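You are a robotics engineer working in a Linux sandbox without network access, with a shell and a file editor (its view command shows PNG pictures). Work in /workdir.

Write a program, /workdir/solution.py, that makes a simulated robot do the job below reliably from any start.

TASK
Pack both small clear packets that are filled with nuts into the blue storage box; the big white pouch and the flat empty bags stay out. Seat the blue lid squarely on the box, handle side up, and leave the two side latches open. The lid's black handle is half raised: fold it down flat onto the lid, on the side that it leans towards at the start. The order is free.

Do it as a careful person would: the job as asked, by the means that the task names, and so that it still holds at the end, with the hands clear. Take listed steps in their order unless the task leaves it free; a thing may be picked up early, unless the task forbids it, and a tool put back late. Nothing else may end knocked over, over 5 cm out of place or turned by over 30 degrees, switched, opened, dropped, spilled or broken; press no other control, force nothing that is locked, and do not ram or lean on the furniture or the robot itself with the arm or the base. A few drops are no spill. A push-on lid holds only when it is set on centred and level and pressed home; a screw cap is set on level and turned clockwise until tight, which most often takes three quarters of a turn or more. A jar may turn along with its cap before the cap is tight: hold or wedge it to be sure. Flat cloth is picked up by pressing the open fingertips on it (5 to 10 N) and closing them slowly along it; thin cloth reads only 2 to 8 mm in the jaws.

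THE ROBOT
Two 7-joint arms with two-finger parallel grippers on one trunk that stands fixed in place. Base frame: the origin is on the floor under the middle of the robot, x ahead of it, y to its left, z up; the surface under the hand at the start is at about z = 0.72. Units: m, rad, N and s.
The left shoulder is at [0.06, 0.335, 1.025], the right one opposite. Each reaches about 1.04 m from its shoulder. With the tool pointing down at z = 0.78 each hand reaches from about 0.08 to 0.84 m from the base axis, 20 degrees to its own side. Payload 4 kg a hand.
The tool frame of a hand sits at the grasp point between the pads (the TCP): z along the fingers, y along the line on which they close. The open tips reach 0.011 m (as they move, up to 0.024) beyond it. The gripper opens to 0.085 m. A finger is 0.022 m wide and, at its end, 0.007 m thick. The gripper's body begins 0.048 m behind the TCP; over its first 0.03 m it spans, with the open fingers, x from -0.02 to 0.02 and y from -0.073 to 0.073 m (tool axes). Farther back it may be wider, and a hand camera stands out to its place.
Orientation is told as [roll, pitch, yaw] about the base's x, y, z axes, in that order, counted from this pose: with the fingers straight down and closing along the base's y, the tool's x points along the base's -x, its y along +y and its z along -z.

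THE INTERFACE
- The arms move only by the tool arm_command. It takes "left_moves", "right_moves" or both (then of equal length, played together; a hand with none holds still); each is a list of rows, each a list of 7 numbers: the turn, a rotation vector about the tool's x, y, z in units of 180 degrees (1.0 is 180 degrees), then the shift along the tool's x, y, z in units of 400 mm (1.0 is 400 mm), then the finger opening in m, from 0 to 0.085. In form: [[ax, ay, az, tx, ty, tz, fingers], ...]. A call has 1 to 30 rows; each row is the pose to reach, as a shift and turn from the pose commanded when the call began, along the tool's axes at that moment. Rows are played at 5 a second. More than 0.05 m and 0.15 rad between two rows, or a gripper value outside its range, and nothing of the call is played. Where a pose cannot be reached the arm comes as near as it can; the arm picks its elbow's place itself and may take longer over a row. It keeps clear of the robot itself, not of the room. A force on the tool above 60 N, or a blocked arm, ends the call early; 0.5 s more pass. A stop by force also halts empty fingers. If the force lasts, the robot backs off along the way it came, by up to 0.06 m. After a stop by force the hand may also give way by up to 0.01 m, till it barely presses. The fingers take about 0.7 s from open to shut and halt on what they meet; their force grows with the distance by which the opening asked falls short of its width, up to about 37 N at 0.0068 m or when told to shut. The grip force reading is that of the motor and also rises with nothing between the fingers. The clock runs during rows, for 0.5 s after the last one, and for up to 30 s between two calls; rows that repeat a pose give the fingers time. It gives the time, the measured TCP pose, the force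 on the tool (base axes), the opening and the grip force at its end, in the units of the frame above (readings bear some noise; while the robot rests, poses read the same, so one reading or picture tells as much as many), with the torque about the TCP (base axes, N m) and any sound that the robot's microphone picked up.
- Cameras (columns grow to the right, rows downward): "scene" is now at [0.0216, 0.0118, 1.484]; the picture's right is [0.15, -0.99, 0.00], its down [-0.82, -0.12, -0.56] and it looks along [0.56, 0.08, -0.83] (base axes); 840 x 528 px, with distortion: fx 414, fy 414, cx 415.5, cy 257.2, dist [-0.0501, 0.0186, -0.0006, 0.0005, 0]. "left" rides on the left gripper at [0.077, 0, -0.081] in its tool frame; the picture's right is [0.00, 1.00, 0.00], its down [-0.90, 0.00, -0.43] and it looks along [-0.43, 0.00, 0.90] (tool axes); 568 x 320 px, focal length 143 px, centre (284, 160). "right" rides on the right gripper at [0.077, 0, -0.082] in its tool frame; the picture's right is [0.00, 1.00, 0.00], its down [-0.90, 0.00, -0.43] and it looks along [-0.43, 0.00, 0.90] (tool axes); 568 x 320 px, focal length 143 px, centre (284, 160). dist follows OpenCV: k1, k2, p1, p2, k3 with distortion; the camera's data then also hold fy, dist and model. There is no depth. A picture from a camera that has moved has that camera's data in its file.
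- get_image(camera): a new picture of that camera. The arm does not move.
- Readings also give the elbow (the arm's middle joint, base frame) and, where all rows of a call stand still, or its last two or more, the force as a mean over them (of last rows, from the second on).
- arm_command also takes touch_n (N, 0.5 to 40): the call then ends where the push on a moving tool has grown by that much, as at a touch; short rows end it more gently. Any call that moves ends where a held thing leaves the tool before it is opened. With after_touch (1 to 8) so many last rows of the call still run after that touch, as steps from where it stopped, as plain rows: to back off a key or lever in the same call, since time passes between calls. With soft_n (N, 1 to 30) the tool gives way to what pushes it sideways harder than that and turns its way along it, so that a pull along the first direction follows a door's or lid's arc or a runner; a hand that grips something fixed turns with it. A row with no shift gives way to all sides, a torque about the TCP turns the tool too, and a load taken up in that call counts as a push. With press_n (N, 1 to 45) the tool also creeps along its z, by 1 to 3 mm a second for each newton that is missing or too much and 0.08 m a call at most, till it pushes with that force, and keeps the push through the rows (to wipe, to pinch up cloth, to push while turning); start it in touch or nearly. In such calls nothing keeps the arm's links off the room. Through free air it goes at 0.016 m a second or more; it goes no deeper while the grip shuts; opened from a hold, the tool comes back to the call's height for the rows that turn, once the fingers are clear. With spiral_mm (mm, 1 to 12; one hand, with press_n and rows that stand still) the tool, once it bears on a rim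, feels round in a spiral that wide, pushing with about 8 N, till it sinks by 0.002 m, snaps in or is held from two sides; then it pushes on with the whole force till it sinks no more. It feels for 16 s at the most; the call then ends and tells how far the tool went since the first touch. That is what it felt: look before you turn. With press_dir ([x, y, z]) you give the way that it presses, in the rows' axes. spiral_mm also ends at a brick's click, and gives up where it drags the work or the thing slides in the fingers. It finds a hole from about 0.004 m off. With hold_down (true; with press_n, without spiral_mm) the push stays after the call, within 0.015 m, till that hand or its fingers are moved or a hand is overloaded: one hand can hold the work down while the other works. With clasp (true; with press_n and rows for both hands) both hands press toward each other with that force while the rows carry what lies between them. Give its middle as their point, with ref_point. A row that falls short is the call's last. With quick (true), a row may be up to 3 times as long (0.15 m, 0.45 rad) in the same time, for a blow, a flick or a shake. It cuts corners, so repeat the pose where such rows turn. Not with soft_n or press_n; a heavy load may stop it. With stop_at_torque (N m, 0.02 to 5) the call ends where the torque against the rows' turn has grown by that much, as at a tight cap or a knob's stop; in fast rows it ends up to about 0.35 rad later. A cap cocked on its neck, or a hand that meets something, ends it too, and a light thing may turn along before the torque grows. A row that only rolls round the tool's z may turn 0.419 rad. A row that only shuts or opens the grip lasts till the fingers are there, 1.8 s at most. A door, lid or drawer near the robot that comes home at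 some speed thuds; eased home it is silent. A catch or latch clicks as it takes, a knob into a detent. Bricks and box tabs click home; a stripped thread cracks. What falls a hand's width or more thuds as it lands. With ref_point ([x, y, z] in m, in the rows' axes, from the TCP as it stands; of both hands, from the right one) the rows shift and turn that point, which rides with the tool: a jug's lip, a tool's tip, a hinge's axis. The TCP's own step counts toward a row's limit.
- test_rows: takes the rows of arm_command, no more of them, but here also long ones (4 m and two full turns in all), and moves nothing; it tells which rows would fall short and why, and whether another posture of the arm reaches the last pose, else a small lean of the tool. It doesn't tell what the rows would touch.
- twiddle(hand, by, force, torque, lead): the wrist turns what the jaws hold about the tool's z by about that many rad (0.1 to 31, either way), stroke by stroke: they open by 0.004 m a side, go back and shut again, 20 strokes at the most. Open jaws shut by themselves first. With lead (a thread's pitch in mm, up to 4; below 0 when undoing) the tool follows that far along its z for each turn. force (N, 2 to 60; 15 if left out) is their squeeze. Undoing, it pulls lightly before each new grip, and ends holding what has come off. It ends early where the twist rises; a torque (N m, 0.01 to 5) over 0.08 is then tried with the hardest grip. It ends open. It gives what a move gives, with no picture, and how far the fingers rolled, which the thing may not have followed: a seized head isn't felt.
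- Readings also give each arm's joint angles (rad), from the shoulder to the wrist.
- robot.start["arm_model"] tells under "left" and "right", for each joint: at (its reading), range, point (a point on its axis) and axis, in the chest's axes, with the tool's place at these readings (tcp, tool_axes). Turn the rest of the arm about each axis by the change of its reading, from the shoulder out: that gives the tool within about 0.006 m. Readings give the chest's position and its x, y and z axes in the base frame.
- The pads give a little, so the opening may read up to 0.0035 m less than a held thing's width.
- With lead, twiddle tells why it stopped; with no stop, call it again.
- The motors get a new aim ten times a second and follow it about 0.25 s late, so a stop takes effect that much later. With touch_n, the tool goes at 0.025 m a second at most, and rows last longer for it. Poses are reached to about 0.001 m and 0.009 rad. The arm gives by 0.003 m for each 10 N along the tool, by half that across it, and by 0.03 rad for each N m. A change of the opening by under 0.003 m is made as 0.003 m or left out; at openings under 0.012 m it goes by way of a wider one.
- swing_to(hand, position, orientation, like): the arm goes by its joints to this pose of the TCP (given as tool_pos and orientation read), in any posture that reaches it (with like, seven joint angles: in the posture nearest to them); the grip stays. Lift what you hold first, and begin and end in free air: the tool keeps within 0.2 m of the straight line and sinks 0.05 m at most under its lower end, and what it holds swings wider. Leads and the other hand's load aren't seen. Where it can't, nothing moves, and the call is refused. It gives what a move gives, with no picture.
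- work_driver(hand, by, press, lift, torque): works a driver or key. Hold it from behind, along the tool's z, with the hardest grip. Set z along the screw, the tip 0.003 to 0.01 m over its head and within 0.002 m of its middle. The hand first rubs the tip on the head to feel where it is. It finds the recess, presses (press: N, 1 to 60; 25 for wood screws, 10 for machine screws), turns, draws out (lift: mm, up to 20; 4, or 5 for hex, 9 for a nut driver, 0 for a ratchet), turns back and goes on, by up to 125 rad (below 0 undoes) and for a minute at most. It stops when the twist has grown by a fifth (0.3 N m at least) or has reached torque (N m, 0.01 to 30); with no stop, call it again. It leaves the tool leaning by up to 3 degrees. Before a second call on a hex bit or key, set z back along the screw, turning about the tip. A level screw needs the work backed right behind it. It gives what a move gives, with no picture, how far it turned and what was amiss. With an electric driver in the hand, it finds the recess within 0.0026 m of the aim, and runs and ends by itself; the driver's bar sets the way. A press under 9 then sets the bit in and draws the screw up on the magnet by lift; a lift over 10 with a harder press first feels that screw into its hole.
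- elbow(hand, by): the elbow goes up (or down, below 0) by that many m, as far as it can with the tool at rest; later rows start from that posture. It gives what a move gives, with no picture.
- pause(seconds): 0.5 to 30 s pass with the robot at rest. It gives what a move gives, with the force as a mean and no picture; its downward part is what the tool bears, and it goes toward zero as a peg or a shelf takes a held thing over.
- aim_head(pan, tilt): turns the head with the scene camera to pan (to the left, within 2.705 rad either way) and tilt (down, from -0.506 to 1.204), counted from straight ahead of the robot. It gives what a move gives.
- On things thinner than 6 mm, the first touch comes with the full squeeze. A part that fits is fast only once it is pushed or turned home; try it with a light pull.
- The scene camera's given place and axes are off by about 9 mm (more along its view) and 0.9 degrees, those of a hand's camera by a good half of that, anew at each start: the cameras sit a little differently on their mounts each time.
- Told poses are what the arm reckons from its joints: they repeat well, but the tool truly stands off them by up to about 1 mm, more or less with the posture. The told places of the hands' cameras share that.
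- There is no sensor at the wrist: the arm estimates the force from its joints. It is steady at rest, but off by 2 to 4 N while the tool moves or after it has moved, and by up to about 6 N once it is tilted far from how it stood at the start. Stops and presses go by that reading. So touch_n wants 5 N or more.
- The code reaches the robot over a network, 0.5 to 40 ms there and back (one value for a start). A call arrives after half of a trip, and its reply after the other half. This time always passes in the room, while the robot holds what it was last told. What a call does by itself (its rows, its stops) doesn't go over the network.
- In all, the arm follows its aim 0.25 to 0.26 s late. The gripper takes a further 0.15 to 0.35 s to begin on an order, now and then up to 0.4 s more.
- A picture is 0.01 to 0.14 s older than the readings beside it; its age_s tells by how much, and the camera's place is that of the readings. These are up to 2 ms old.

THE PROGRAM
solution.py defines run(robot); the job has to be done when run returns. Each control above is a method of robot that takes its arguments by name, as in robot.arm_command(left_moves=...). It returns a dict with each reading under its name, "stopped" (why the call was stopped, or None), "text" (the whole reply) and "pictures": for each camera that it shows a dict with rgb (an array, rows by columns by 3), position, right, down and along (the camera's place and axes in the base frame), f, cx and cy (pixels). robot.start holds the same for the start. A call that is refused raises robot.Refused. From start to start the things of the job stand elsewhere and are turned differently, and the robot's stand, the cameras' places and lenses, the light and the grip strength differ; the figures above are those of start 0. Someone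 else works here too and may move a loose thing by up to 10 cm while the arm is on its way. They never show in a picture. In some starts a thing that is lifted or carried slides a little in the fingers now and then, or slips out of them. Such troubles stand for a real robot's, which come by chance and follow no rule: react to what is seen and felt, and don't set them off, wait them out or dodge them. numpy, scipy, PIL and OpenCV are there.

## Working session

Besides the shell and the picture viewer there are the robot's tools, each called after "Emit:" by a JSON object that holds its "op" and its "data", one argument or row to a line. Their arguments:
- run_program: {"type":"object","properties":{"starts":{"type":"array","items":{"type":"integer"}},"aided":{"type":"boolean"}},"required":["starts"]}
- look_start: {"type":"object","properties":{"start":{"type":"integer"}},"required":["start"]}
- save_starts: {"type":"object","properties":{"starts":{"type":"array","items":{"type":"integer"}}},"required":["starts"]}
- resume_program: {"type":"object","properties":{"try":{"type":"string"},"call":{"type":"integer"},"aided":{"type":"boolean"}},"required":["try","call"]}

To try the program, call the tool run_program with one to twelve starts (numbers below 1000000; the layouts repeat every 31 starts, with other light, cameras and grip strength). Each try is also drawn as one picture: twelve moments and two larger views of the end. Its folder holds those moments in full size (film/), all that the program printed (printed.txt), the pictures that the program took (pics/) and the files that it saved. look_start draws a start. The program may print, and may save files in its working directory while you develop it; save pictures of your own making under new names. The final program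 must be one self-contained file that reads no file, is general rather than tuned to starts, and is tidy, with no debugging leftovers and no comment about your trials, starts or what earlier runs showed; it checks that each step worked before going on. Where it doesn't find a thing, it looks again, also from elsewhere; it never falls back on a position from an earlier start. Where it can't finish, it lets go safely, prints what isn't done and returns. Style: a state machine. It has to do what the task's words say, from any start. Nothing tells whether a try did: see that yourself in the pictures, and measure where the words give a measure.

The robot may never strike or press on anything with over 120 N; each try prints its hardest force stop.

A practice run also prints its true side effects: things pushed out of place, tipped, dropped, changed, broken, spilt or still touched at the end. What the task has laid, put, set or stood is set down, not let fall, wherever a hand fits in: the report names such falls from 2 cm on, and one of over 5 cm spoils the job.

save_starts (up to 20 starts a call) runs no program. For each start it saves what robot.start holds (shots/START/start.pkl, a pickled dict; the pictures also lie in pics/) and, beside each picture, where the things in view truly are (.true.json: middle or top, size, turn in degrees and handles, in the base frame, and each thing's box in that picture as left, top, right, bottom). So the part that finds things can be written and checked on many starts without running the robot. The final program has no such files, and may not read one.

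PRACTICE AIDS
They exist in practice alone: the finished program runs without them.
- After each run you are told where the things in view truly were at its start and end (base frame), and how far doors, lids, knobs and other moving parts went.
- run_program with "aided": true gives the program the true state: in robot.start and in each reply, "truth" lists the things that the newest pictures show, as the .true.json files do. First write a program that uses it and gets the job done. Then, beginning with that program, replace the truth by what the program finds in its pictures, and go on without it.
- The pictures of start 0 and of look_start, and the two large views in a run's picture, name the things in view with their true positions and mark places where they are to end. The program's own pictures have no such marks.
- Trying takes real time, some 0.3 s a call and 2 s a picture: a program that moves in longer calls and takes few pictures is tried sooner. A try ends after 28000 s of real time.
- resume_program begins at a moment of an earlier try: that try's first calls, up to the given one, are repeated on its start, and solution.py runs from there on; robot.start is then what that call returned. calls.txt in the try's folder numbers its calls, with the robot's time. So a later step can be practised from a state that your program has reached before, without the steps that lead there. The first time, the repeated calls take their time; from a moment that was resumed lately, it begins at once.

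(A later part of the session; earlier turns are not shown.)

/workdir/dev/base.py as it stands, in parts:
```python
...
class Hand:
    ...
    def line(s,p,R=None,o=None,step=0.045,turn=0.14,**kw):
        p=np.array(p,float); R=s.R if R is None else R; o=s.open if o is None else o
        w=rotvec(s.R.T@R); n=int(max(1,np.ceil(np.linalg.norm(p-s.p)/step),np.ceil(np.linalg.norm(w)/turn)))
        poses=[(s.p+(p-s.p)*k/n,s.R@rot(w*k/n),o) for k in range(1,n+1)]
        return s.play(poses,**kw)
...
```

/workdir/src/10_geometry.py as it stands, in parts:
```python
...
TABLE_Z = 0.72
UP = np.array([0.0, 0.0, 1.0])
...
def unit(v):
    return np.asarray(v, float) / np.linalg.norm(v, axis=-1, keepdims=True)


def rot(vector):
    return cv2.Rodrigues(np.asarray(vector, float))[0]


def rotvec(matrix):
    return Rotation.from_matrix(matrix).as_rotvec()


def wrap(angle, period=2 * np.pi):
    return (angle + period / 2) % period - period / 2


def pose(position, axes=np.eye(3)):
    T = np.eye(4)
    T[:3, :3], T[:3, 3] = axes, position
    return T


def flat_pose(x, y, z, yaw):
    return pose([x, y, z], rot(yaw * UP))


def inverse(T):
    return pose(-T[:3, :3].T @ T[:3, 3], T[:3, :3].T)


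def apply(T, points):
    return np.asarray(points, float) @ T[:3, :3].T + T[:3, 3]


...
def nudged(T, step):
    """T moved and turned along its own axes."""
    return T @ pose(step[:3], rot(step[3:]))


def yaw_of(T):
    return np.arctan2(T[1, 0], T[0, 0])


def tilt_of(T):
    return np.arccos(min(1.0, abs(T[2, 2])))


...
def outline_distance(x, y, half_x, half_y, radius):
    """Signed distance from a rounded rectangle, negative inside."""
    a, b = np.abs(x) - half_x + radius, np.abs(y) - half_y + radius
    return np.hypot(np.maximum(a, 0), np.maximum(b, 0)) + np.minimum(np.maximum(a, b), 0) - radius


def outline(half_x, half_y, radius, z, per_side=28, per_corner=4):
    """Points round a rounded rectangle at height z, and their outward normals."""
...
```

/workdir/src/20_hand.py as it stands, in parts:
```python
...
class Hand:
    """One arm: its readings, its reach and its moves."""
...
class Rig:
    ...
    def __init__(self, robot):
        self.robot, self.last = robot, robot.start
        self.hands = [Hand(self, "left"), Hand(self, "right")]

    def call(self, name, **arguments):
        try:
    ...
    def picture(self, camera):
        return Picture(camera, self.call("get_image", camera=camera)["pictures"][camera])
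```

```bash
cd /workdir && cat > src/30_vision.py <<'E'
# ---------------------------------------------------------------- seeing

class Picture:
    """One camera picture; view is the camera's pose, as well as it is known."""

    def __init__(self, camera, data):
        self.camera = camera
        self.rgb = np.asarray(data["rgb"], np.float32)
        axes = np.column_stack([data["right"], data["down"], data["along"]])
        self.told = self.view = pose(data["position"], Rotation.from_matrix(axes).as_matrix())
        self.focal = np.array([data["f"], data.get("fy", data["f"])], float)
        self.centre = np.array([data["cx"], data["cy"]], float) - 0.5
        self.distortion = data.get("dist", np.zeros(5))

    def pixels(self, points):
        """Pixels of points in the camera's frame; those out of view are marked far outside."""
        depth = np.maximum(points[..., 2], 1e-3)
        x, y = points[..., 0] / depth, points[..., 1] / depth
        k1, k2, p1, p2, k3 = self.distortion
        r2 = np.minimum(x * x + y * y, 9.0)
        gain = 1 + r2 * (k1 + r2 * (k2 + r2 * k3))
        uv = np.stack([x * gain + 2 * p1 * x * y + p2 * (r2 + 2 * x * x),
                       y * gain + 2 * p2 * x * y + p1 * (r2 + 2 * y * y)], -1) * self.focal + self.centre
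        return np.where(r2[..., None] < 9.0, uv, -1000.0)

    def project(self, points):
        return self.pixels(apply(inverse(self.view), points))

    def contains(self, uv, border=2):
        height, width = self.rgb.shape[:2]
        return np.all((uv >= border) & (uv <= np.array([width, height]) - 1 - border), axis=-1)

    def colours(self, uv):
        """Colours at a two-dimensional array of pixels; black outside the picture."""
        return cv2.remap(self.rgb, uv.astype(np.float32), None, cv2.INTER_LINEAR)

    def from_above(self, grid, z):
        """The picture laid on the level plane z at the grid's points, and where it covers that plane."""
        uv = self.project(np.dstack([grid, np.full(grid.shape[:2], z)]))
        return self.colours(uv), self.contains(uv)


def plane_grid(centre, half, cell):
    """Points (x, y) round centre; rows run along x and columns along y."""
    axes = [c + cell * np.arange(-round(h / cell), round(h / cell) + 1) for c, h in zip(centre, half)]
    return np.dstack(np.meshgrid(*axes, indexing="ij"))


def blueness(rgb):
    """0 for what is not the blue plastic, 1 for what is."""
    r, g, b = rgb[..., 0], rgb[..., 1], rgb[..., 2]
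    return np.clip(((2 * b - r - g) / (2 * b + r + g + 24) - 0.09) / 0.10, 0, 1)


def peaks(score, count, apart):
    """Indices of the highest separate peaks of an array."""
    tops = np.argwhere(score == ndimage.maximum_filter(score, apart))
    return [tuple(i) for i in tops[np.argsort(-score[tuple(tops.T)])[:count]]]


class Shape:
    """A blue thing as stacks of rounded rectangles (half x, half y, radius, z), each stack convex."""

    def __init__(self, *stacks, sides=(0, 1)):
        self.sizes = [ring for stack in stacks for ring in stack]
        self.stacks = [np.array([outline(*ring)[0] for ring in stack]) for stack in stacks]
        self.normals = outline(*stacks[0][0])[1]

    def silhouette(self, eye):
        """Points on the outline as seen from eye (own frame), with their outward normals."""
        points, normals = [], []
        for rings in self.stacks:
            rays = rings - eye
            slope = np.arctan2(np.sum(rays * self.normals, -1), -rays[..., 2])
            outermost = np.argmax(slope, axis=0)
            points.append(rings[outermost, np.arange(len(outermost))])
            normals.append(self.normals)
        return np.vstack(points), np.vstack(normals)


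BOX_HEIGHT = 0.12
BOX_RIM = (0.1185, 0.0995, 0.026)
BOX_FOOT = (0.099, 0.080, 0.016)
LID_HEIGHT = 0.02
LID_RIM = (0.124, 0.105, 0.028)
LID_TOP = (0.1225, 0.1035, 0.026)
BOX = Shape([(*BOX_RIM, BOX_HEIGHT), (*BOX_RIM, BOX_HEIGHT - 0.007)], [(*BOX_FOOT, 0.0)])
LID = Shape([(*LID_TOP, LID_HEIGHT), (*LID_RIM, LID_HEIGHT - 0.004), (*LID_RIM, 0.0)])


def blue_edges(picture, uv, outward, reach):
    """How far along outward (pixels) the blue ends near each point; NaN where no such edge is."""
    steps = np.arange(-reach - 3, reach + 3.01, 0.5)
    along = outward[:, ::-1] * [-1, 1]
    lines = uv[:, None] + steps[:, None] * outward[:, None]
    colours = np.mean([picture.colours(lines + k * along[:, None]) for k in (-1, 0, 1)], axis=0)
    blue = blueness(colours)
    drop = np.minimum(blue[:, :-12], blue[:, 3:-9]) - np.maximum(blue[:, 12:], blue[:, 10:-2])
    centred = drop - 0.3 * np.abs(blue[:, 6:-6] - 0.5) - 0.1 * np.abs(steps[6:-6]) / reach
    best = np.argmax(centred, axis=1)
    index = np.arange(len(uv))
    window = colours[index[:, None], best[:, None] + np.arange(2, 11)]
    contrast = window[:, 0] - window[:, -1]
    share = np.einsum("nkc,nc->nk", window - window[:, -1:], contrast) / (np.sum(contrast ** 2, -1)[:, None] + 1)
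    offset = steps[best + 2] + 0.5 * (np.clip(share, 0, 1).sum(1) - 0.5)
    found = (drop[index, best] > 0.55) & picture.contains(uv + offset[:, None] * outward, 4)
    return np.where(found, offset, np.nan)


Fit = namedtuple("Fit", "picture name place mount covariance support")


class Tracker:
    """Kalman filter over the cameras' mounting errors and the poses of box and lid."""

    SLOTS = {name: slice(6 * i, 6 * i + 6) for i, name in enumerate(("left", "right", "scene", "box", "lid"))}

    def __init__(self):
        hand, head = [0.003] * 3 + [0.006] * 3, [0.005, 0.005, 0.009] + [0.01] * 3
        self.poses = {name: np.eye(4) for name in self.SLOTS}
        self.covariance = np.diag(np.square(hand + hand + head + [1.0] * 12))

    def aim(self, picture):
        picture.view = picture.told @ self.poses[picture.camera]
        return picture

    def fit(self, picture, name, shape, guess=None, spread=None, reach=0.012):
        """Fits a shape's outline.  With guess and spread, what was known of its pose is dropped."""
        thing, camera = self.SLOTS[name], self.SLOTS[picture.camera]
        prior = np.zeros((37, 37))
        prior[:30, :30] = self.covariance
        prior[30:, 30:] = np.diag(np.square([0.0005] * 3 + [0.001] * 3 + [0.3]))    # this picture's own errors
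        if guess is None:
            guess = self.poses[name]
        else:
            prior[thing, :] = prior[:, thing] = 0
            prior[thing, thing] = np.diag(np.square(spread))
        information, state = np.linalg.inv(prior), np.zeros(37)
        pixel = np.linalg.norm(guess[:3, 3] - picture.told[:3, 3]) / picture.focal[0]
        widest = int(np.clip(reach / pixel, 3, 24))
        for window in [widest] * 2 + [max(3, widest // 2)] * 2 + [max(3, widest // 4), 3, 2, 2]:
            view = nudged(nudged(picture.told @ self.poses[picture.camera], state[camera]), state[30:36])
            seen = inverse(view) @ nudged(guess, state[thing])
            own, normals = shape.silhouette(inverse(seen)[:3, 3])
            points = apply(seen, own)
            uv = picture.pixels(points)
            along = picture.pixels(apply(seen, own + 0.001 * np.cross(UP, normals))) - uv
            outward = unit(along[:, ::-1] * [-1, 1] + 1e-9)
            offset = blue_edges(picture, uv, outward, window) - state[36]
            used = np.isfinite(offset)
            by_point = np.stack([np.sum((picture.pixels(points + 1e-4 * axis) - uv) * outward, -1) / 1e-4
                                 for axis in np.eye(3)], -1)[used]
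            by_own = by_point @ seen[:3, :3]
            J = np.zeros((used.sum(), 37))
            J[:, thing] = np.hstack([by_own, np.cross(own[used], by_own)])
            J[:, camera] = J[:, 30:36] = -np.hstack([by_point, np.cross(points[used], by_point)])
            J[:, 36] = 1
            miss, step = offset[used], np.zeros(37)
            for _ in range(3):
                weight = 1 / (1 + ((miss - J @ step) / (0.3 * window)) ** 2) ** 2
                normal = information + (J.T * weight) @ J
                step = np.linalg.solve(normal, (J.T * weight) @ miss - information @ state)
            state += step
        support = np.sum(np.abs(miss - J @ step) < 0.8) / len(shape.normals)
        return Fit(picture, name, nudged(guess, state[thing]), state[:30], np.linalg.inv(normal)[:30, :30], support)

    def accept(self, fit):
        for name, slot in self.SLOTS.items():
            self.poses[name] = nudged(self.poses[name], fit.mount[slot])
        self.poses[fit.name], self.covariance = fit.place, fit.covariance
        self.aim(fit.picture)


def search_blue(picture, shape, base_z, centre, half, count=4):
    """Likely poses of a level shape whose foot is at base_z, from how its rings lie on the blue."""
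    cell = 0.005
    grid = plane_grid(centre, np.add(half, 0.17), cell)
    patch = plane_grid((0, 0), (0.17, 0.17), cell)
    yaws = np.arange(0, np.pi, np.pi / 30)
    score = np.zeros((len(yaws), *grid.shape[:2]), np.float32)
    for *size, z in (shape.sizes[0], shape.sizes[-1]):
        colours, covered = picture.from_above(grid, base_z + z)
        other = ((1 - blueness(colours)) * covered).astype(np.float32)
        blue = covered.astype(np.float32) - other
        for k, yaw in enumerate(yaws):
            local = patch @ rot(yaw * UP)[:2, :2]
            distance = outline_distance(local[..., 0], local[..., 1], *size)
            inner, outer = (distance > -0.025) & (distance < 0), (distance > 0) & (distance < 0.015)
            score[k] += cv2.filter2D(blue - other, -1, (inner / inner.sum()).astype(np.float32))
            score[k] -= cv2.filter2D(blue, -1, (outer / outer.sum()).astype(np.float32))
    score[:, np.any(np.abs(grid - centre) > half, axis=-1)] = -9
    return [flat_pose(*grid[i, j], base_z, yaws[k]) for k, i, j in peaks(score, count, 7)]


E
cat > dev/lib.py <<'E'
import glob,pickle,sys,time
_src=''.join(open(f).read() for f in sorted(glob.glob('/workdir/src/[0-9]*.py')))
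exec(compile(_src,'sol','exec'))
np.set_printoptions(precision=4,suppress=True,linewidth=160)
def load(f):
    v=pickle.load(open(f,'rb')); p=Picture(v['cam'],v['pic']); t=v.get('truth') or []
    p.truth=t['things'] if isinstance(t,dict) else t; p.last=v.get('last'); p.file=f; return p
def true_pose(truth,name):
    T={t['name']:t for t in truth}
    if name=='box':
        t=T['storage box']; return flat_pose(*t['centre'][:2],TABLE_Z,np.radians(t['yaw']))
    t=T['storage box lid']; return flat_pose(*t['centre'][:2],t['centre'][2]-0.01,np.radians(t['yaw']))
def bgr(p,scale=1):
    im=(255*(np.clip(p.rgb if hasattr(p,'rgb') else p,0,255)/255.)**0.65).astype(np.uint8)[...,::-1]
    return cv2.resize(im,None,fx=scale,fy=scale,interpolation=cv2.INTER_CUBIC)
def dots(im,uv,scale,col=(0,255,255),r=1):
    for u,v in uv:
        if abs(u)<5000 and abs(v)<5000: cv2.circle(im,(int((u+.5)*scale),int((v+.5)*scale)),r,col,-1)
def overlay(im,p,shape,T,scale,col=(0,255,255)):
    own,_=shape.silhouette((inverse(T)@p.view)[:3,3]); dots(im,p.project(apply(T,own)),scale,col)
def mosaic(ims,cols):
    h=max(i.shape[0] for i in ims); w=max(i.shape[1] for i in ims); M=np.zeros((h*-(-len(ims)//cols),w*cols,3),np.uint8)
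    for k,i in enumerate(ims): M[k//cols*h:k//cols*h+i.shape[0],k%cols*w:k%cols*w+i.shape[1]]=i
    return M
def err(T,G):
    return '%5.1f %5.1f %5.1f yaw %5.1f tilt %4.1f'%(*(1000*(T[:3,3]-G[:3,3])),np.degrees(wrap(yaw_of(T)-yaw_of(G),np.pi)),np.degrees(tilt_of(T)))
E
cat > dev/t1.py <<'E'
from lib import *
ims=[]
for d in sorted(glob.glob('/workdir/runs/007_*')):
    ps=[load(f) for f in sorted(glob.glob(d+'/v*.pkl'))]; tr=Tracker(); print(d)
    G={n:true_pose(ps[0].truth,n) for n in ('box','lid')}
    SP={'box':[.03,.03,.001,.002,.002,.2],'lid':[.03,.03,.002,.012,.012,.2]}
    for n,sh in (('box',BOX),('lid',LID)):
        t0=time.time()
        fs=[tr.fit(ps[0],n,sh,g,SP[n]) for g in search_blue(tr.aim(ps[0]),sh,TABLE_Z,(0.7,0),(0.45,0.55))]
        f=max(fs,key=lambda f:f.support); tr.accept(f)
        print('  scene',n,np.round([f.support for f in fs],2),err(f.place,G[n]),'%.1fs'%(time.time()-t0))
    for p in ps[1:-1]:
        n=p.file.split('_')[-1][:-4]
        if n=='packet': continue
        sh=BOX if n=='box' else LID
        f=tr.fit(p,n,sh,reach=0.025); tr.accept(f)
        print('  ',p.camera,n,'%.2f'%f.support,err(f.place,G[n]),1000*tr.poses[p.camera][:3,3].round(4),np.degrees(rotvec(tr.poses[p.camera][:3,:3])).round(2))
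        if '17' in d[-3:] and p.file.split('/')[-1][:3] in ('v03','v05','v07','v09'):
            im=bgr(p,1.5); overlay(im,p,sh,f.place,1.5); ims.append(im)
cv2.imwrite('/workdir/pics/a.png',mosaic(ims,2))
E
cd dev && python3 t1.py
```

```text
/workdir/runs/007_start1
  scene box [0.71 0.36 0.16 0.4 ]   1.2   4.4  -0.1 yaw   0.1 tilt  0.0 0.4s
  scene lid [0.99 0.36 0.38 0.45]   0.8   1.9   0.5 yaw  -0.3 tilt  0.9 0.4s
   left box 0.71   4.7   4.3  -0.3 yaw  -0.1 tilt  0.0 [ 0.1  0.3 -1.7] [-0.11  0.06 -0.03]
   left box 0.74  -1.1   0.3  -0.4 yaw  -0.1 tilt  0.0 [ 4.8  4.2 -0.9] [-0.23  0.18 -0.02]
   left box 0.68  -0.7   0.6  -0.5 yaw  -0.2 tilt  0.0 [ 4.8  3.8 -1.1] [-0.28  0.08  0.08]
   right lid 0.84  -2.9  -1.4   1.9 yaw  -0.5 tilt  0.8 [0.4 2.7 5.2] [-0.26  0.03 -0.11]
   right lid 0.93  -2.9   0.4   2.0 yaw  -0.5 tilt  0.6 [-0.5  3.1  5.1] [-0.15 -0.11 -0.15]
   right lid 0.92  -2.7  -0.1   2.2 yaw  -0.4 tilt  0.5 [0.  3.7 5.8] [-0.02 -0.16 -0.19]
   right box 0.75  -0.7   0.5   0.4 yaw  -0.2 tilt  0.0 [-0.3  2.2  8.8] [-0.05 -0.12 -0.23]
/workdir/runs/007_start13
  scene box [0.85 0.55 0.27 0.43] -17.9  -4.6  -0.1 yaw   0.2 tilt  0.0 0.4s
  scene lid [1.   0.33 0.38 0.35] -15.1  -6.2  -0.1 yaw   0.7 tilt  0.7 0.4s
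   left box 0.66  -3.7   1.0  -0.2 yaw  -0.1 tilt  0.0 [ 1.3  1.5 -0.8] [-0.05  0.21 -0.11]
   left box 0.80   0.3   0.1  -0.2 yaw  -0.2 tilt  0.0 [ 1.3 -1.7 -2.2] [ 0.1   0.3  -0.07]
   left box 0.64   0.8  -0.2  -0.3 yaw  -0.2 tilt  0.0 [ 0.9 -2.2 -2.2] [0.1  0.38 0.01]
   right lid 0.81   1.1  -4.0  -3.3 yaw   0.3 tilt  0.5 [ 0.1 -1.5 -7.5] [ 0.04  0.02 -0.04]
   right lid 0.88  -0.5  -1.7  -3.5 yaw   0.4 tilt  0.5 [-1.9  0.  -8.1] [ 0.13 -0.14 -0.14]
   right lid 0.90   0.9  -1.8  -3.2 yaw   0.5 tilt  0.5 [-0.8 -0.4 -7.5] [ 0.19 -0.15 -0.17]
   right box 0.82   0.8  -0.6  -0.8 yaw  -0.1 tilt  0.0 [-0.9 -0.3 -7.6] [ 0.27 -0.19 -0.14]
/workdir/runs/007_start17
  scene box [0.95 0.45 0.47 0.33]  20.3   6.2  -0.0 yaw   1.1 tilt  0.0 0.4s
  scene lid [0.98 0.38 0.45 0.45]  14.4   2.9   0.1 yaw   0.4 tilt  0.2 0.4s
   left box 0.61  -0.2   4.1   0.4 yaw   1.0 tilt  0.0 [-0.8 -1.6  3.5] [ 0.06 -0.06  0.01]
   left box 0.77  -1.0  -0.4   0.6 yaw   0.8 tilt  0.0 [ 3.5 -2.8  4.1] [-0.15  0.    0.1 ]
   left box 0.74  -0.6  -0.5   0.4 yaw   0.8 tilt  0.1 [ 3.3 -3.6  4.1] [-0.23 -0.    0.17]
   right lid 0.81  -2.4  -0.9   0.1 yaw   0.3 tilt  0.2 [2.6 1.3 1. ] [-0.03  0.21 -0.05]
   right lid 0.91  -4.4  -0.0   0.0 yaw   0.3 tilt  0.3 [1.6 2.9 1. ] [-0.11  0.16 -0.05]
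   right lid 0.89  -3.3  -0.5   0.1 yaw   0.4 tilt  0.2 [2.7 2.9 1.8] [-0.01  0.14 -0.08]
   right box 0.80  -1.4  -0.4   0.9 yaw   0.6 tilt  0.1 [2.5 1.6 4.1] [ 0.01  0.22 -0.12]
/workdir/runs/007_start29
  scene box [0.61 0.25 0.41 0.41]   4.7  -6.2   0.0 yaw   0.1 tilt  0.0 0.4s
  scene lid [0.93 0.93 0.35 0.39]   6.1  -6.8  -0.3 yaw  -0.3 tilt  0.4 0.4s
   left box 0.38   9.8  -1.9   0.3 yaw  -0.1 tilt  0.0 [ 0.9 -0.6  2. ] [ 0.08  0.17 -0.08]
   left box 0.41  10.2  -0.4   0.4 yaw   0.0 tilt  0.0 [-0.7 -0.8  3.2] [ 0.13  0.21 -0.05]
   left box 0.41   9.0  -1.2   0.4 yaw   0.3 tilt  0.0 [ 0.2 -0.5  3.3] [ 0.08  0.34 -0.26]
   right lid 0.88   1.7  -1.1   0.2 yaw  -0.5 tilt  0.3 [ 3.2 -3.3 -4.6] [-0.08  0.14 -0.04]
   right lid 0.88   0.0  -0.8   0.4 yaw  -0.5 tilt  0.4 [ 3.1 -2.1 -4.7] [-0.16  0.02 -0.07]
   right lid 0.92  -0.3  -0.7   0.5 yaw  -0.5 tilt  0.3 [ 2.7 -2.2 -4.7] [-0.2   0.02 -0.06]
   right box 0.57   3.5  -1.1   0.2 yaw  -0.3 tilt  0.1 [ 3.7 -3.7 -3. ] [-0.08 -0.02  0.1 ]
/workdir/runs/007_start4
  scene box [0.84 0.7  0.37 0.37]  -2.4  -5.9  -0.0 yaw   0.5 tilt  0.0 0.4s
  scene lid [0.98 0.39 0.38 0.41]   3.6  -5.7  -1.2 yaw   0.4 tilt  0.5 0.4s
   left box 0.68  -3.1   6.0  -0.0 yaw   0.4 tilt  0.0 [ 1.9 -0.9 -0.5] [ 0.04  0.13 -0.32]
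   left box 0.62   0.8   0.3   0.2 yaw   0.2 tilt  0.0 [ 5.5 -5.2 -0.8] [ 0.2   0.34 -0.2 ]
   left box 0.56   0.5   0.7   0.3 yaw   0.2 tilt  0.0 [ 5.1 -5.1 -0.9] [ 0.11  0.39 -0.18]
   right lid 0.83   0.2  -0.1  -1.7 yaw  -0.1 tilt  0.3 [-0.4 -1.8 -3.2] [ 0.06  0.03 -0.17]
   right lid 0.93   1.4   0.4  -2.1 yaw  -0.1 tilt  0.4 [-1.1 -2.2 -4. ] [ 0.17  0.12 -0.15]
   right lid 0.94   1.8   0.4  -2.0 yaw  -0.1 tilt  0.4 [-0.9 -2.4 -3.7] [ 0.21  0.14 -0.17]
   right box 0.81   0.5   0.7   0.2 yaw   0.1 tilt  0.1 [-0.9 -2.4 -3.7] [ 0.22  0.14 -0.14]
/workdir/runs/007_start5
  scene box [1.07 1.07 0.54 0.66]  20.5  -5.4   0.0 yaw  -0.9 tilt  0.0 0.4s
  scene lid [1.   1.   0.17 0.41]   8.0  -8.8   0.6 yaw  -0.8 tilt  0.7 0.4s
   left box 0.49   9.3   0.1  -0.2 yaw  -0.2 tilt  0.0 [-0.2 -1.7 -1.7] [0.05 0.02 0.13]
   left box 0.72   2.2  -0.9  -0.7 yaw  -0.2 tilt  0.0 [ 2.1  3.7 -2.5] [-0.17 -0.01  0.12]
   left box 0.68   1.2  -1.0  -0.6 yaw  -0.1 tilt  0.1 [ 2.6  3.9 -3.4] [-0.3  -0.02  0.02]
   right lid 0.66  -0.8  -3.2  -2.0 yaw  -0.5 tilt  0.8 [ 0.3  1.1 -3.7] [-0.18 -0.08 -0.11]
   right lid 0.84  -0.5  -1.5  -2.1 yaw  -0.4 tilt  0.8 [-1.   1.5 -4.2] [-0.03 -0.18 -0.21]
   right lid 0.89  -0.8  -0.7  -2.1 yaw  -0.3 tilt  0.7 [-1.7  1.4 -4.6] [ 0.05 -0.17 -0.18]
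   right box 0.82   0.6  -0.9  -0.2 yaw  -0.1 tilt  0.1 [-1.7  0.5 -2.9] [ 0.09 -0.17 -0.13]
```

View /workdir/pics/a.png

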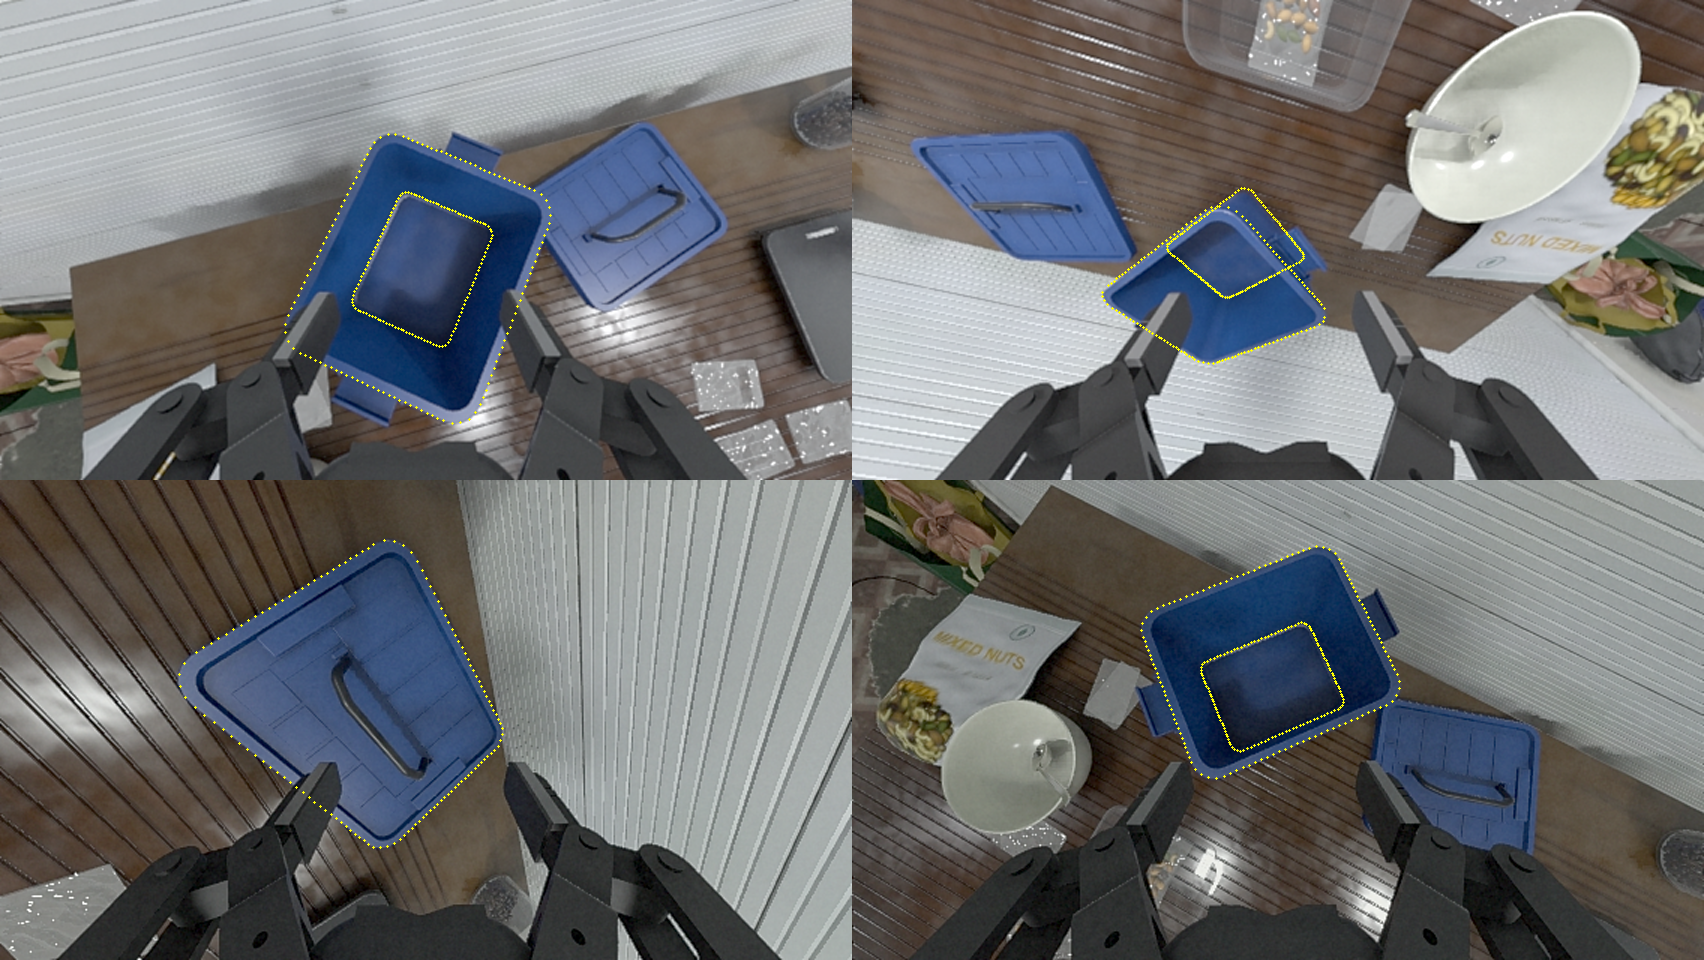

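```bash
cd /workdir/dev && cat > t2.py <<'E'
from lib import *
ims=[]
d='/workdir/runs/007_start29'
ps=[load(f) for f in sorted(glob.glob(d+'/v*.pkl'))]
G=true_pose(ps[0].truth,'box')
for k in (3,4,5):
    p=ps[k]; im=bgr(p,1); overlay(im,p,BOX,G,1); ims.append(im)
for k in (3,4,5):
    p=ps[k]; ims.append(cv2.cvtColor((255*blueness(p.rgb)).astype(np.uint8),cv2.COLOR_GRAY2BGR))
cv2.imwrite('/workdir/pics/a.png',mosaic(ims,3))
E
python3 t2.py
```

```text
(no output)
```

View /workdir/pics/a.png

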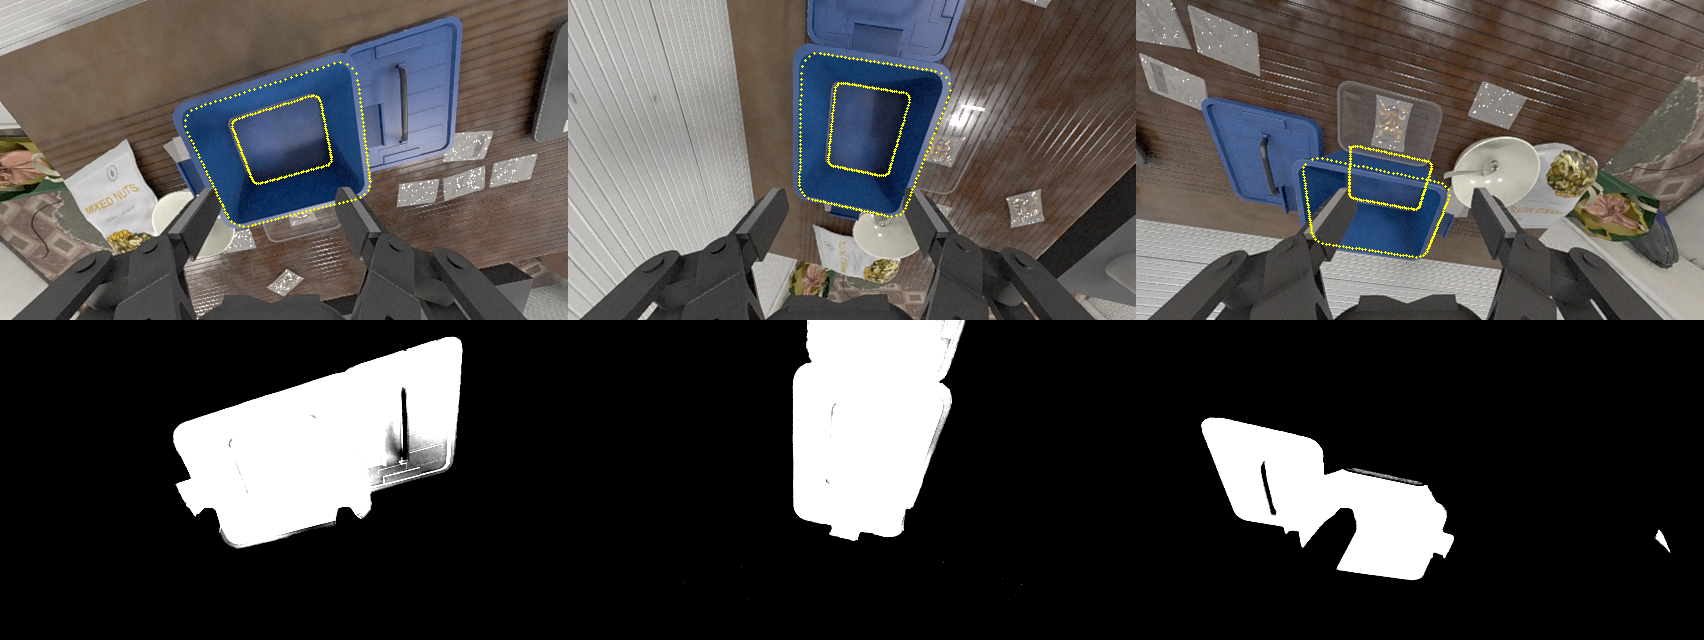

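```bash
cd /workdir/dev && cat > t3.py <<'E'
from lib import *
def cast(rgb):
    px=rgb[::2,::2].reshape(-1,3); m=px.mean(1)
    px=px[(m>np.percentile(m,60))&(px.max(1)<240)]
    c=np.log(px+1); c-=c.mean(1,keepdims=True)
    mid=np.median(c,0)
    for r in (0.15,0.08,0.05): mid=np.median(c[np.linalg.norm(c-mid,axis=1)<r],0)
    return mid
def br(c): return c[2]-(c[0]+c[1])/2
for d in sorted(glob.glob('/workdir/runs/007_*')):
    ps=[load(f) for f in sorted(glob.glob(d+'/v*.pkl'))]
    for cam in ('scene','left','right'):
        s0=cv2.imread(f'{d}/pics/000_{cam}.png')[...,::-1].astype(np.float32)
        out=[]
        for p in ps:
            if p.camera==cam:
                if cam!='scene':
                    c=np.log(p.rgb[300:318,255:313].reshape(-1,3).mean(0)); out.append('%.2f/%.2f(%d)'%(br(cast(p.rgb)),br(c),np.exp(c[1])))
                else: out.append('%.2f'%br(cast(p.rgb)))
        print(d[-7:],cam,cast(s0).round(2),'%.2f'%br(cast(s0)),' '.join(out))
p=load(sorted(glob.glob('/workdir/runs/007_start29/v*.pkl'))[3]); print(p.rgb[205:228:2,275].astype(int).tolist()); print(p.rgb[140:170:3,430].astype(int).tolist())
E
python3 t3.py
```

```text
_start1 scene [-0.03  0.01  0.02] 0.03 0.03 0.03
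_start1 left [-0.01  0.01  0.  ] 0.00 -0.01/-0.05(18) -0.02/-0.00(20) 0.01/0.03(32) 0.02/0.04(31) 0.00/-0.02(23)
_start1 right [ 0.    0.01 -0.01] -0.02 -0.01/-0.08(25) -0.01/-0.10(18) -0.01/0.20(19) -0.02/-0.09(17)
start13 scene [-0.  0.  0.] 0.00 0.01 0.00
start13 left [-0.  0.  0.] 0.00 -0.01/-0.04(20) -0.02/0.07(24) -0.02/0.04(35) 0.01/0.04(32) -0.02/-0.01(25)
start13 right [ 0.01  0.   -0.01] -0.02 -0.01/-0.01(22) -0.01/-0.03(21) -0.01/-0.01(22) -0.02/-0.02(20)
start17 scene [-0.03  0.01  0.02] 0.03 0.04 0.04
start17 left [-0.03  0.    0.02] 0.04 0.01/0.05(23) 0.02/0.06(26) 0.04/0.06(32) 0.05/0.05(36) 0.05/0.01(28)
start17 right [-0.03  0.02  0.  ] 0.01 0.01/0.01(28) 0.01/0.05(18) 0.01/0.02(24) 0.01/0.02(20)
start29 scene [ 0.03  0.   -0.03] -0.05 -0.05 -0.05
start29 left [ 0.02  0.   -0.02] -0.04 -0.05/-0.08(29) -0.04/-0.04(26) -0.04/-0.04(34) -0.03/-0.03(28) -0.05/-0.06(31)
start29 right [-0.01  0.01  0.  ] 0.00 -0.04/0.02(40) 0.00/0.06(19) -0.01/0.01(24) -0.01/0.01(26)
_start4 scene [-0.06 -0.    0.06] 0.09 0.10 0.09
_start4 left [-0.06  0.01  0.05] 0.07 0.06/0.08(22) 0.08/0.07(20) 0.07/0.10(35) 0.08/0.10(37) 0.08/0.07(26)
_start4 right [-0.04 -0.    0.04] 0.05 0.02/0.08(32) 0.06/0.15(19) 0.06/0.09(24) 0.06/0.10(24)
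_start5 scene [ 0.01  0.03 -0.03] -0.05 -0.04 -0.04
_start5 left [-0.03  0.03  0.  ] 0.00 -0.01/-0.03(13) -0.01/-0.00(17) 0.02/0.02(31) 0.02/0.02(25) 0.02/-0.08(11)
_start5 right [ 0.01  0.02 -0.03] -0.05 -0.04/-0.05(26) -0.04/-0.04(19) -0.04/-0.06(20) -0.04/-0.05(22)
[[1, 18, 54], [1, 18, 54], [3, 19, 54], [5, 21, 57], [4, 19, 54], [47, 59, 97], [87, 101, 148], [94, 101, 140], [68, 56, 60], [76, 62, 55], [69, 55, 48], [68, 53, 45]]
[[122, 131, 170], [126, 133, 173], [124, 132, 167], [127, 132, 165], [31, 35, 60], [124, 130, 163], [132, 121, 120], [87, 76, 72], [120, 109, 103], [61, 50, 45]]
```

```bash
cd /workdir && python3 - <<'E'
s=open('src/30_vision.py').read()
s=s.replace('''    def __init__(self, camera, data):
        self.camera = camera
        self.rgb = np.asarray(data["rgb"], np.float32)
''','''    def __init__(self, camera, data, balance):
        self.camera = camera
        self.rgb = (data["rgb"] * balance).astype(np.float32)
''')
s=s.replace('''class Picture:''','''def white_balance(rgb):
    """Gains that make the commonest light colour of a picture grey."""
    colours = rgb[::2, ::2].reshape(-1, 3).astype(float)
    light = colours.mean(1)
    cast = np.log(colours[(light > np.percentile(light, 60)) & (colours.max(1) < 240)] + 1)
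    cast -= cast.mean(1, keepdims=True)
    middle = np.median(cast, axis=0)
    for radius in (0.15, 0.08, 0.05):
        near = np.linalg.norm(cast - middle, axis=1) < radius
        middle = np.median(cast[near], axis=0) if near.any() else middle
    return np.exp(-np.clip(middle, -0.15, 0.15))


class Picture:''')
s=s.replace("- 0.09) / 0.10, 0, 1)","- 0.04) / 0.07, 0, 1)")
a=s.index('def blue_edges'); b=s.index('Fit = namedtuple')
s=s[:a]+'''def blue_edges(picture, uv, outward, reach):
    """How far along outward (pixels) the blue ends near each point; NaN where no such edge is."""
    along = outward[:, None, ::-1] * [-1, 1]

    def profile(steps):
        lines = uv[:, None] + steps[..., None] * outward[:, None]
        return np.mean([picture.colours(lines + k * along) for k in (-1, 0, 1)], axis=0)

    steps = np.arange(-reach - 3, reach + 4.51, 0.5)
    blue = blueness(profile(steps[None]))
    drop = np.minimum(blue[:, :-15], blue[:, 3:-12]) - np.maximum(blue[:, 15:], blue[:, 12:-3])
    best = np.argmax(drop - 0.3 * np.abs(blue[:, 7:-8] - 0.5) - 0.1 * np.abs(steps[6:-9]) / reach, axis=1)
    offset = steps[best + 6]
    for _ in range(2):
        window = profile(offset[:, None] + np.arange(-2, 2.01, 0.5))
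        chroma = 2 * window[..., 2] - window[..., 0] - window[..., 1]
        share = (chroma - chroma[:, -1:]) / np.maximum(chroma[:, :1] - chroma[:, -1:], 1)
        offset = offset + 0.5 * (np.clip(share, 0, 1).sum(1) - 4.5)
    found = (drop[np.arange(len(uv)), best] > 0.55) & picture.contains(uv + offset[:, None] * outward, 5)
    return np.where(found, offset, np.nan)


'''+s[b:]
s=s.replace("hand, head = [0.003] * 3 + [0.006] * 3,","hand, head = [0.0035, 0.0035, 0.005] + [0.005] * 3,")
open('src/30_vision.py','w').write(s)
s=open('src/20_hand.py').read()
s=s.replace('''        self.hands = [Hand(self, "left"), Hand(self, "right")]
''','''        self.hands = [Hand(self, "left"), Hand(self, "right")]
        self.balance = {camera: white_balance(data["rgb"]) for camera, data in robot.start["pictures"].items()}
''').replace('''["pictures"][camera])''','''["pictures"][camera], self.balance[camera])''')
open('src/20_hand.py','w').write(s)
s=open('dev/lib.py').read()
s=s.replace("p=Picture(v['cam'],v['pic'])","p=Picture(v['cam'],v['pic'],white_balance(cv2.imread(f.rsplit('/',1)[0]+'/pics/000_%s.png'%v['cam'])[...,::-1]))")
open('dev/lib.py','w').write(s)
E
cd dev && cat > t4.py <<'E'
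from lib import *
import lib
from scipy.optimize import least_squares
from scipy.sparse import lil_matrix
names='bx by br lip fx fy fr lx ly lr tx ty tr sh lh bias'.split()
d0=np.array([*BOX_RIM,0.007,*BOX_FOOT,*LID_RIM,*LID_TOP,0.004,0.02,0.0])
def shapes(d):
    return {'box':Shape([(*d[0:3],0.12),(*d[0:3],0.12-d[3])],[(*d[4:7],0.)]),'lid':Shape([(*d[10:13],d[14]),(*d[7:10],d[14]-d[13]),(*d[7:10],0.)])}
SP={'box':[.03,.03,.001,.002,.002,.2],'lid':[.03,.03,.002,.012,.012,.2]}
runs=[]
for d in sorted(glob.glob('/workdir/runs/007_*')):
    ps=[load(f) for f in sorted(glob.glob(d+'/v*.pkl'))]; tr=Tracker()
    G={n:true_pose(ps[0].truth,n) for n in ('box','lid')}; sh=shapes(d0)
    for n in G: tr.accept(tr.fit(ps[0],n,sh[n],G[n],[.001,.001,.001,.002,.002,.01] if n=='box' else [.001,.001,.001,.01,.01,.01],reach=0.04))
    use=[(ps[0],'box'),(ps[0],'lid')]
    for p in ps[1:-1]:
        n=p.file.split('_')[-1][:-4]
        if n!='packet': tr.accept(tr.fit(p,n,sh[n],reach=0.025)); use.append((p,n))
    obs=[]
    for p,n in use:
        tr.aim(p); T=tr.poses[n]; own,nr=sh[n].silhouette((inverse(T)@p.view)[:3,3]); uv=p.project(apply(T,own))
        al=p.project(apply(T,own+0.001*np.cross(UP,nr)))-uv; out=unit(al[:,::-1]*[-1,1]+1e-9)
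        off=blue_edges(p,uv,out,3); ok=np.isfinite(off); obs.append((p,n,ok,(uv+off[:,None]*out)[ok],out[ok]))
    runs.append((tr,G,obs))
def res(x,split=False):
    sh=shapes(x[:16]); R=[]; 
    for k,(tr,G,obs) in enumerate(runs):
        s=x[16+30*k:46+30*k]; P={n:nudged(tr.poses[n],s[sl]) for n,sl in Tracker.SLOTS.items()}
        for p,n,ok,uv,out in obs:
            p.view=p.told@P[p.camera]; own,_=sh[n].silhouette((inverse(P[n])@p.view)[:3,3])
            r=np.sum((p.project(apply(P[n],own[ok]))-uv)*out,-1)+x[15]*100
            R.append(np.arctan(r/0.5)*0.5/0.7)
            if split: print(p.camera,n,len(r),'rms %.2f'%np.sqrt(np.mean(np.clip(r,-1,1)**2)),end='; ')
        for n in G:
            R.append((P[n][:3,3]-G[n][:3,3])/[0.0006,0.0006,0.0004]); R.append([wrap(yaw_of(P[n])-yaw_of(G[n]),np.pi)/0.006]); R.append(P[n][:2,2]/(0.001 if n=='box' else 0.006))
        for c in ('left','right','scene'): R.append(P[c][:3,3]/0.006); R.append(rotvec(P[c][:3,:3])/0.008)
        if split: print('\n ',[ (1000*P[c][:3,3]).round(1).tolist()+np.degrees(rotvec(P[c][:3,:3])).round(2).tolist() for c in ('left','right','scene')])
    R.append((x[:16]-d0)/0.005)
    return np.concatenate(R)
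x=np.r_[d0,np.zeros(30*len(runs))]
r=least_squares(res,x,x_scale=0.001,max_nfev=8,diff_step=None)
res(r.x,True)
print({n:round(1000*v,1) for n,v in zip(names,r.x)})
E
time python3 t4.py | tail -7
```

```text
scene box 133 rms 0.51; scene lid 122 rms 0.23; left box 82 rms 0.38; left box 89 rms 0.31; left box 102 rms 0.43; right lid 126 rms 0.16; right lid 122 rms 0.23; right lid 128 rms 0.15; right box 75 rms 0.24; 
  [[5.1, 3.3, 12.2, 0.26, 0.37, 0.19], [2.6, -2.7, -3.1, 0.06, 0.06, -0.26], [-4.7, 5.6, -6.1, 0.18, -0.04, -0.0]]
scene box 156 rms 0.52; scene lid 128 rms 0.13; left box 100 rms 0.32; left box 106 rms 0.31; left box 132 rms 0.60; right lid 121 rms 0.23; right lid 124 rms 0.30; right lid 122 rms 0.48; right box 106 rms 0.19; 
  [[5.6, -5.4, -1.7, 0.17, 0.27, -0.17], [-0.7, -1.7, -4.6, 0.41, 0.16, -0.19], [-3.5, -0.2, -7.6, 0.71, -0.15, 0.43]]
scene box 171 rms 0.53; scene lid 128 rms 0.18; left box 68 rms 0.27; left box 100 rms 0.33; left box 123 rms 0.48; right lid 93 rms 0.36; right lid 115 rms 0.26; right lid 119 rms 0.23; right box 108 rms 0.27; 
  [[2.7, 5.0, -5.8, -0.25, -0.04, -0.32], [-1.7, 0.4, -4.7, 0.06, -0.16, -0.38], [4.4, 3.1, 7.2, -0.12, -0.21, -0.86]]
{'bx': np.float64(119.5), 'by': np.float64(100.4), 'br': np.float64(26.3), 'lip': np.float64(6.6), 'fx': np.float64(96.7), 'fy': np.float64(77.8), 'fr': np.float64(18.3), 'lx': np.float64(125.4), 'ly': np.float64(106.3), 'lr': np.float64(27.2), 'tx': np.float64(124.2), 'ty': np.float64(105.0), 'tr': np.float64(26.5), 'sh': np.float64(2.7), 'lh': np.float64(16.1), 'bias': np.float64(-3.7)}
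real	0m21.075s
user	0m22.448s
sys	0m0.231s
```

```bash
cd /workdir/dev && sed -i 's|R.append((x\[:16\]-d0)/0.005)|R.append((x[:16]-d0)/np.where(np.isin(np.arange(16),[0,1,7,8]),0.00002,0.005))|' t4.py && cat >> t4.py <<'E'
sh=shapes(r.x[:16]); ims=[]
for k,i in [(1,0),(2,0),(4,0),(4,4),(2,4),(4,7)]:
    tr,G,obs=runs[k]; s=r.x[16+30*k:46+30*k]; P={n:nudged(tr.poses[n],s[sl]) for n,sl in Tracker.SLOTS.items()}
    p,n,ok,uv,out=obs[i]; p.view=p.told@P[p.camera]; own,_=sh[n].silhouette((inverse(P[n])@p.view)[:3,3]); m=p.project(apply(P[n],own))
    lo=m.min(0)-12; hi=m.max(0)+12; sc=int(560/(hi-lo).max()*2)/2; im=bgr(p,sc)
    e=np.sum((uv-m[ok])*out,-1)
    for a,b in zip(m[ok],m[ok]+out*e[:,None]*6): cv2.line(im,tuple(((a+.5)*sc).astype(int).tolist()),tuple(((b+.5)*sc).astype(int).tolist()),(0,255,255),1)
    lo=np.maximum(lo*sc,0).astype(int); hi=(hi*sc).astype(int); ims.append(im[lo[1]:hi[1],lo[0]:hi[0]])
cv2.imwrite('/workdir/pics/a.png',mosaic(ims,3))
E
python3 t4.py | tail -1 | sed 's/np.float64//g'
```

```text
{'bx': (118.5), 'by': (99.5), 'br': (25.6), 'lip': (6.4), 'fx': (95.2), 'fy': (76.2), 'fr': (16.2), 'lx': (124.0), 'ly': (105.0), 'lr': (26.3), 'tx': (122.7), 'ty': (104.3), 'tr': (26.2), 'sh': (1.1), 'lh': (15.7), 'bias': (0.1)}
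```

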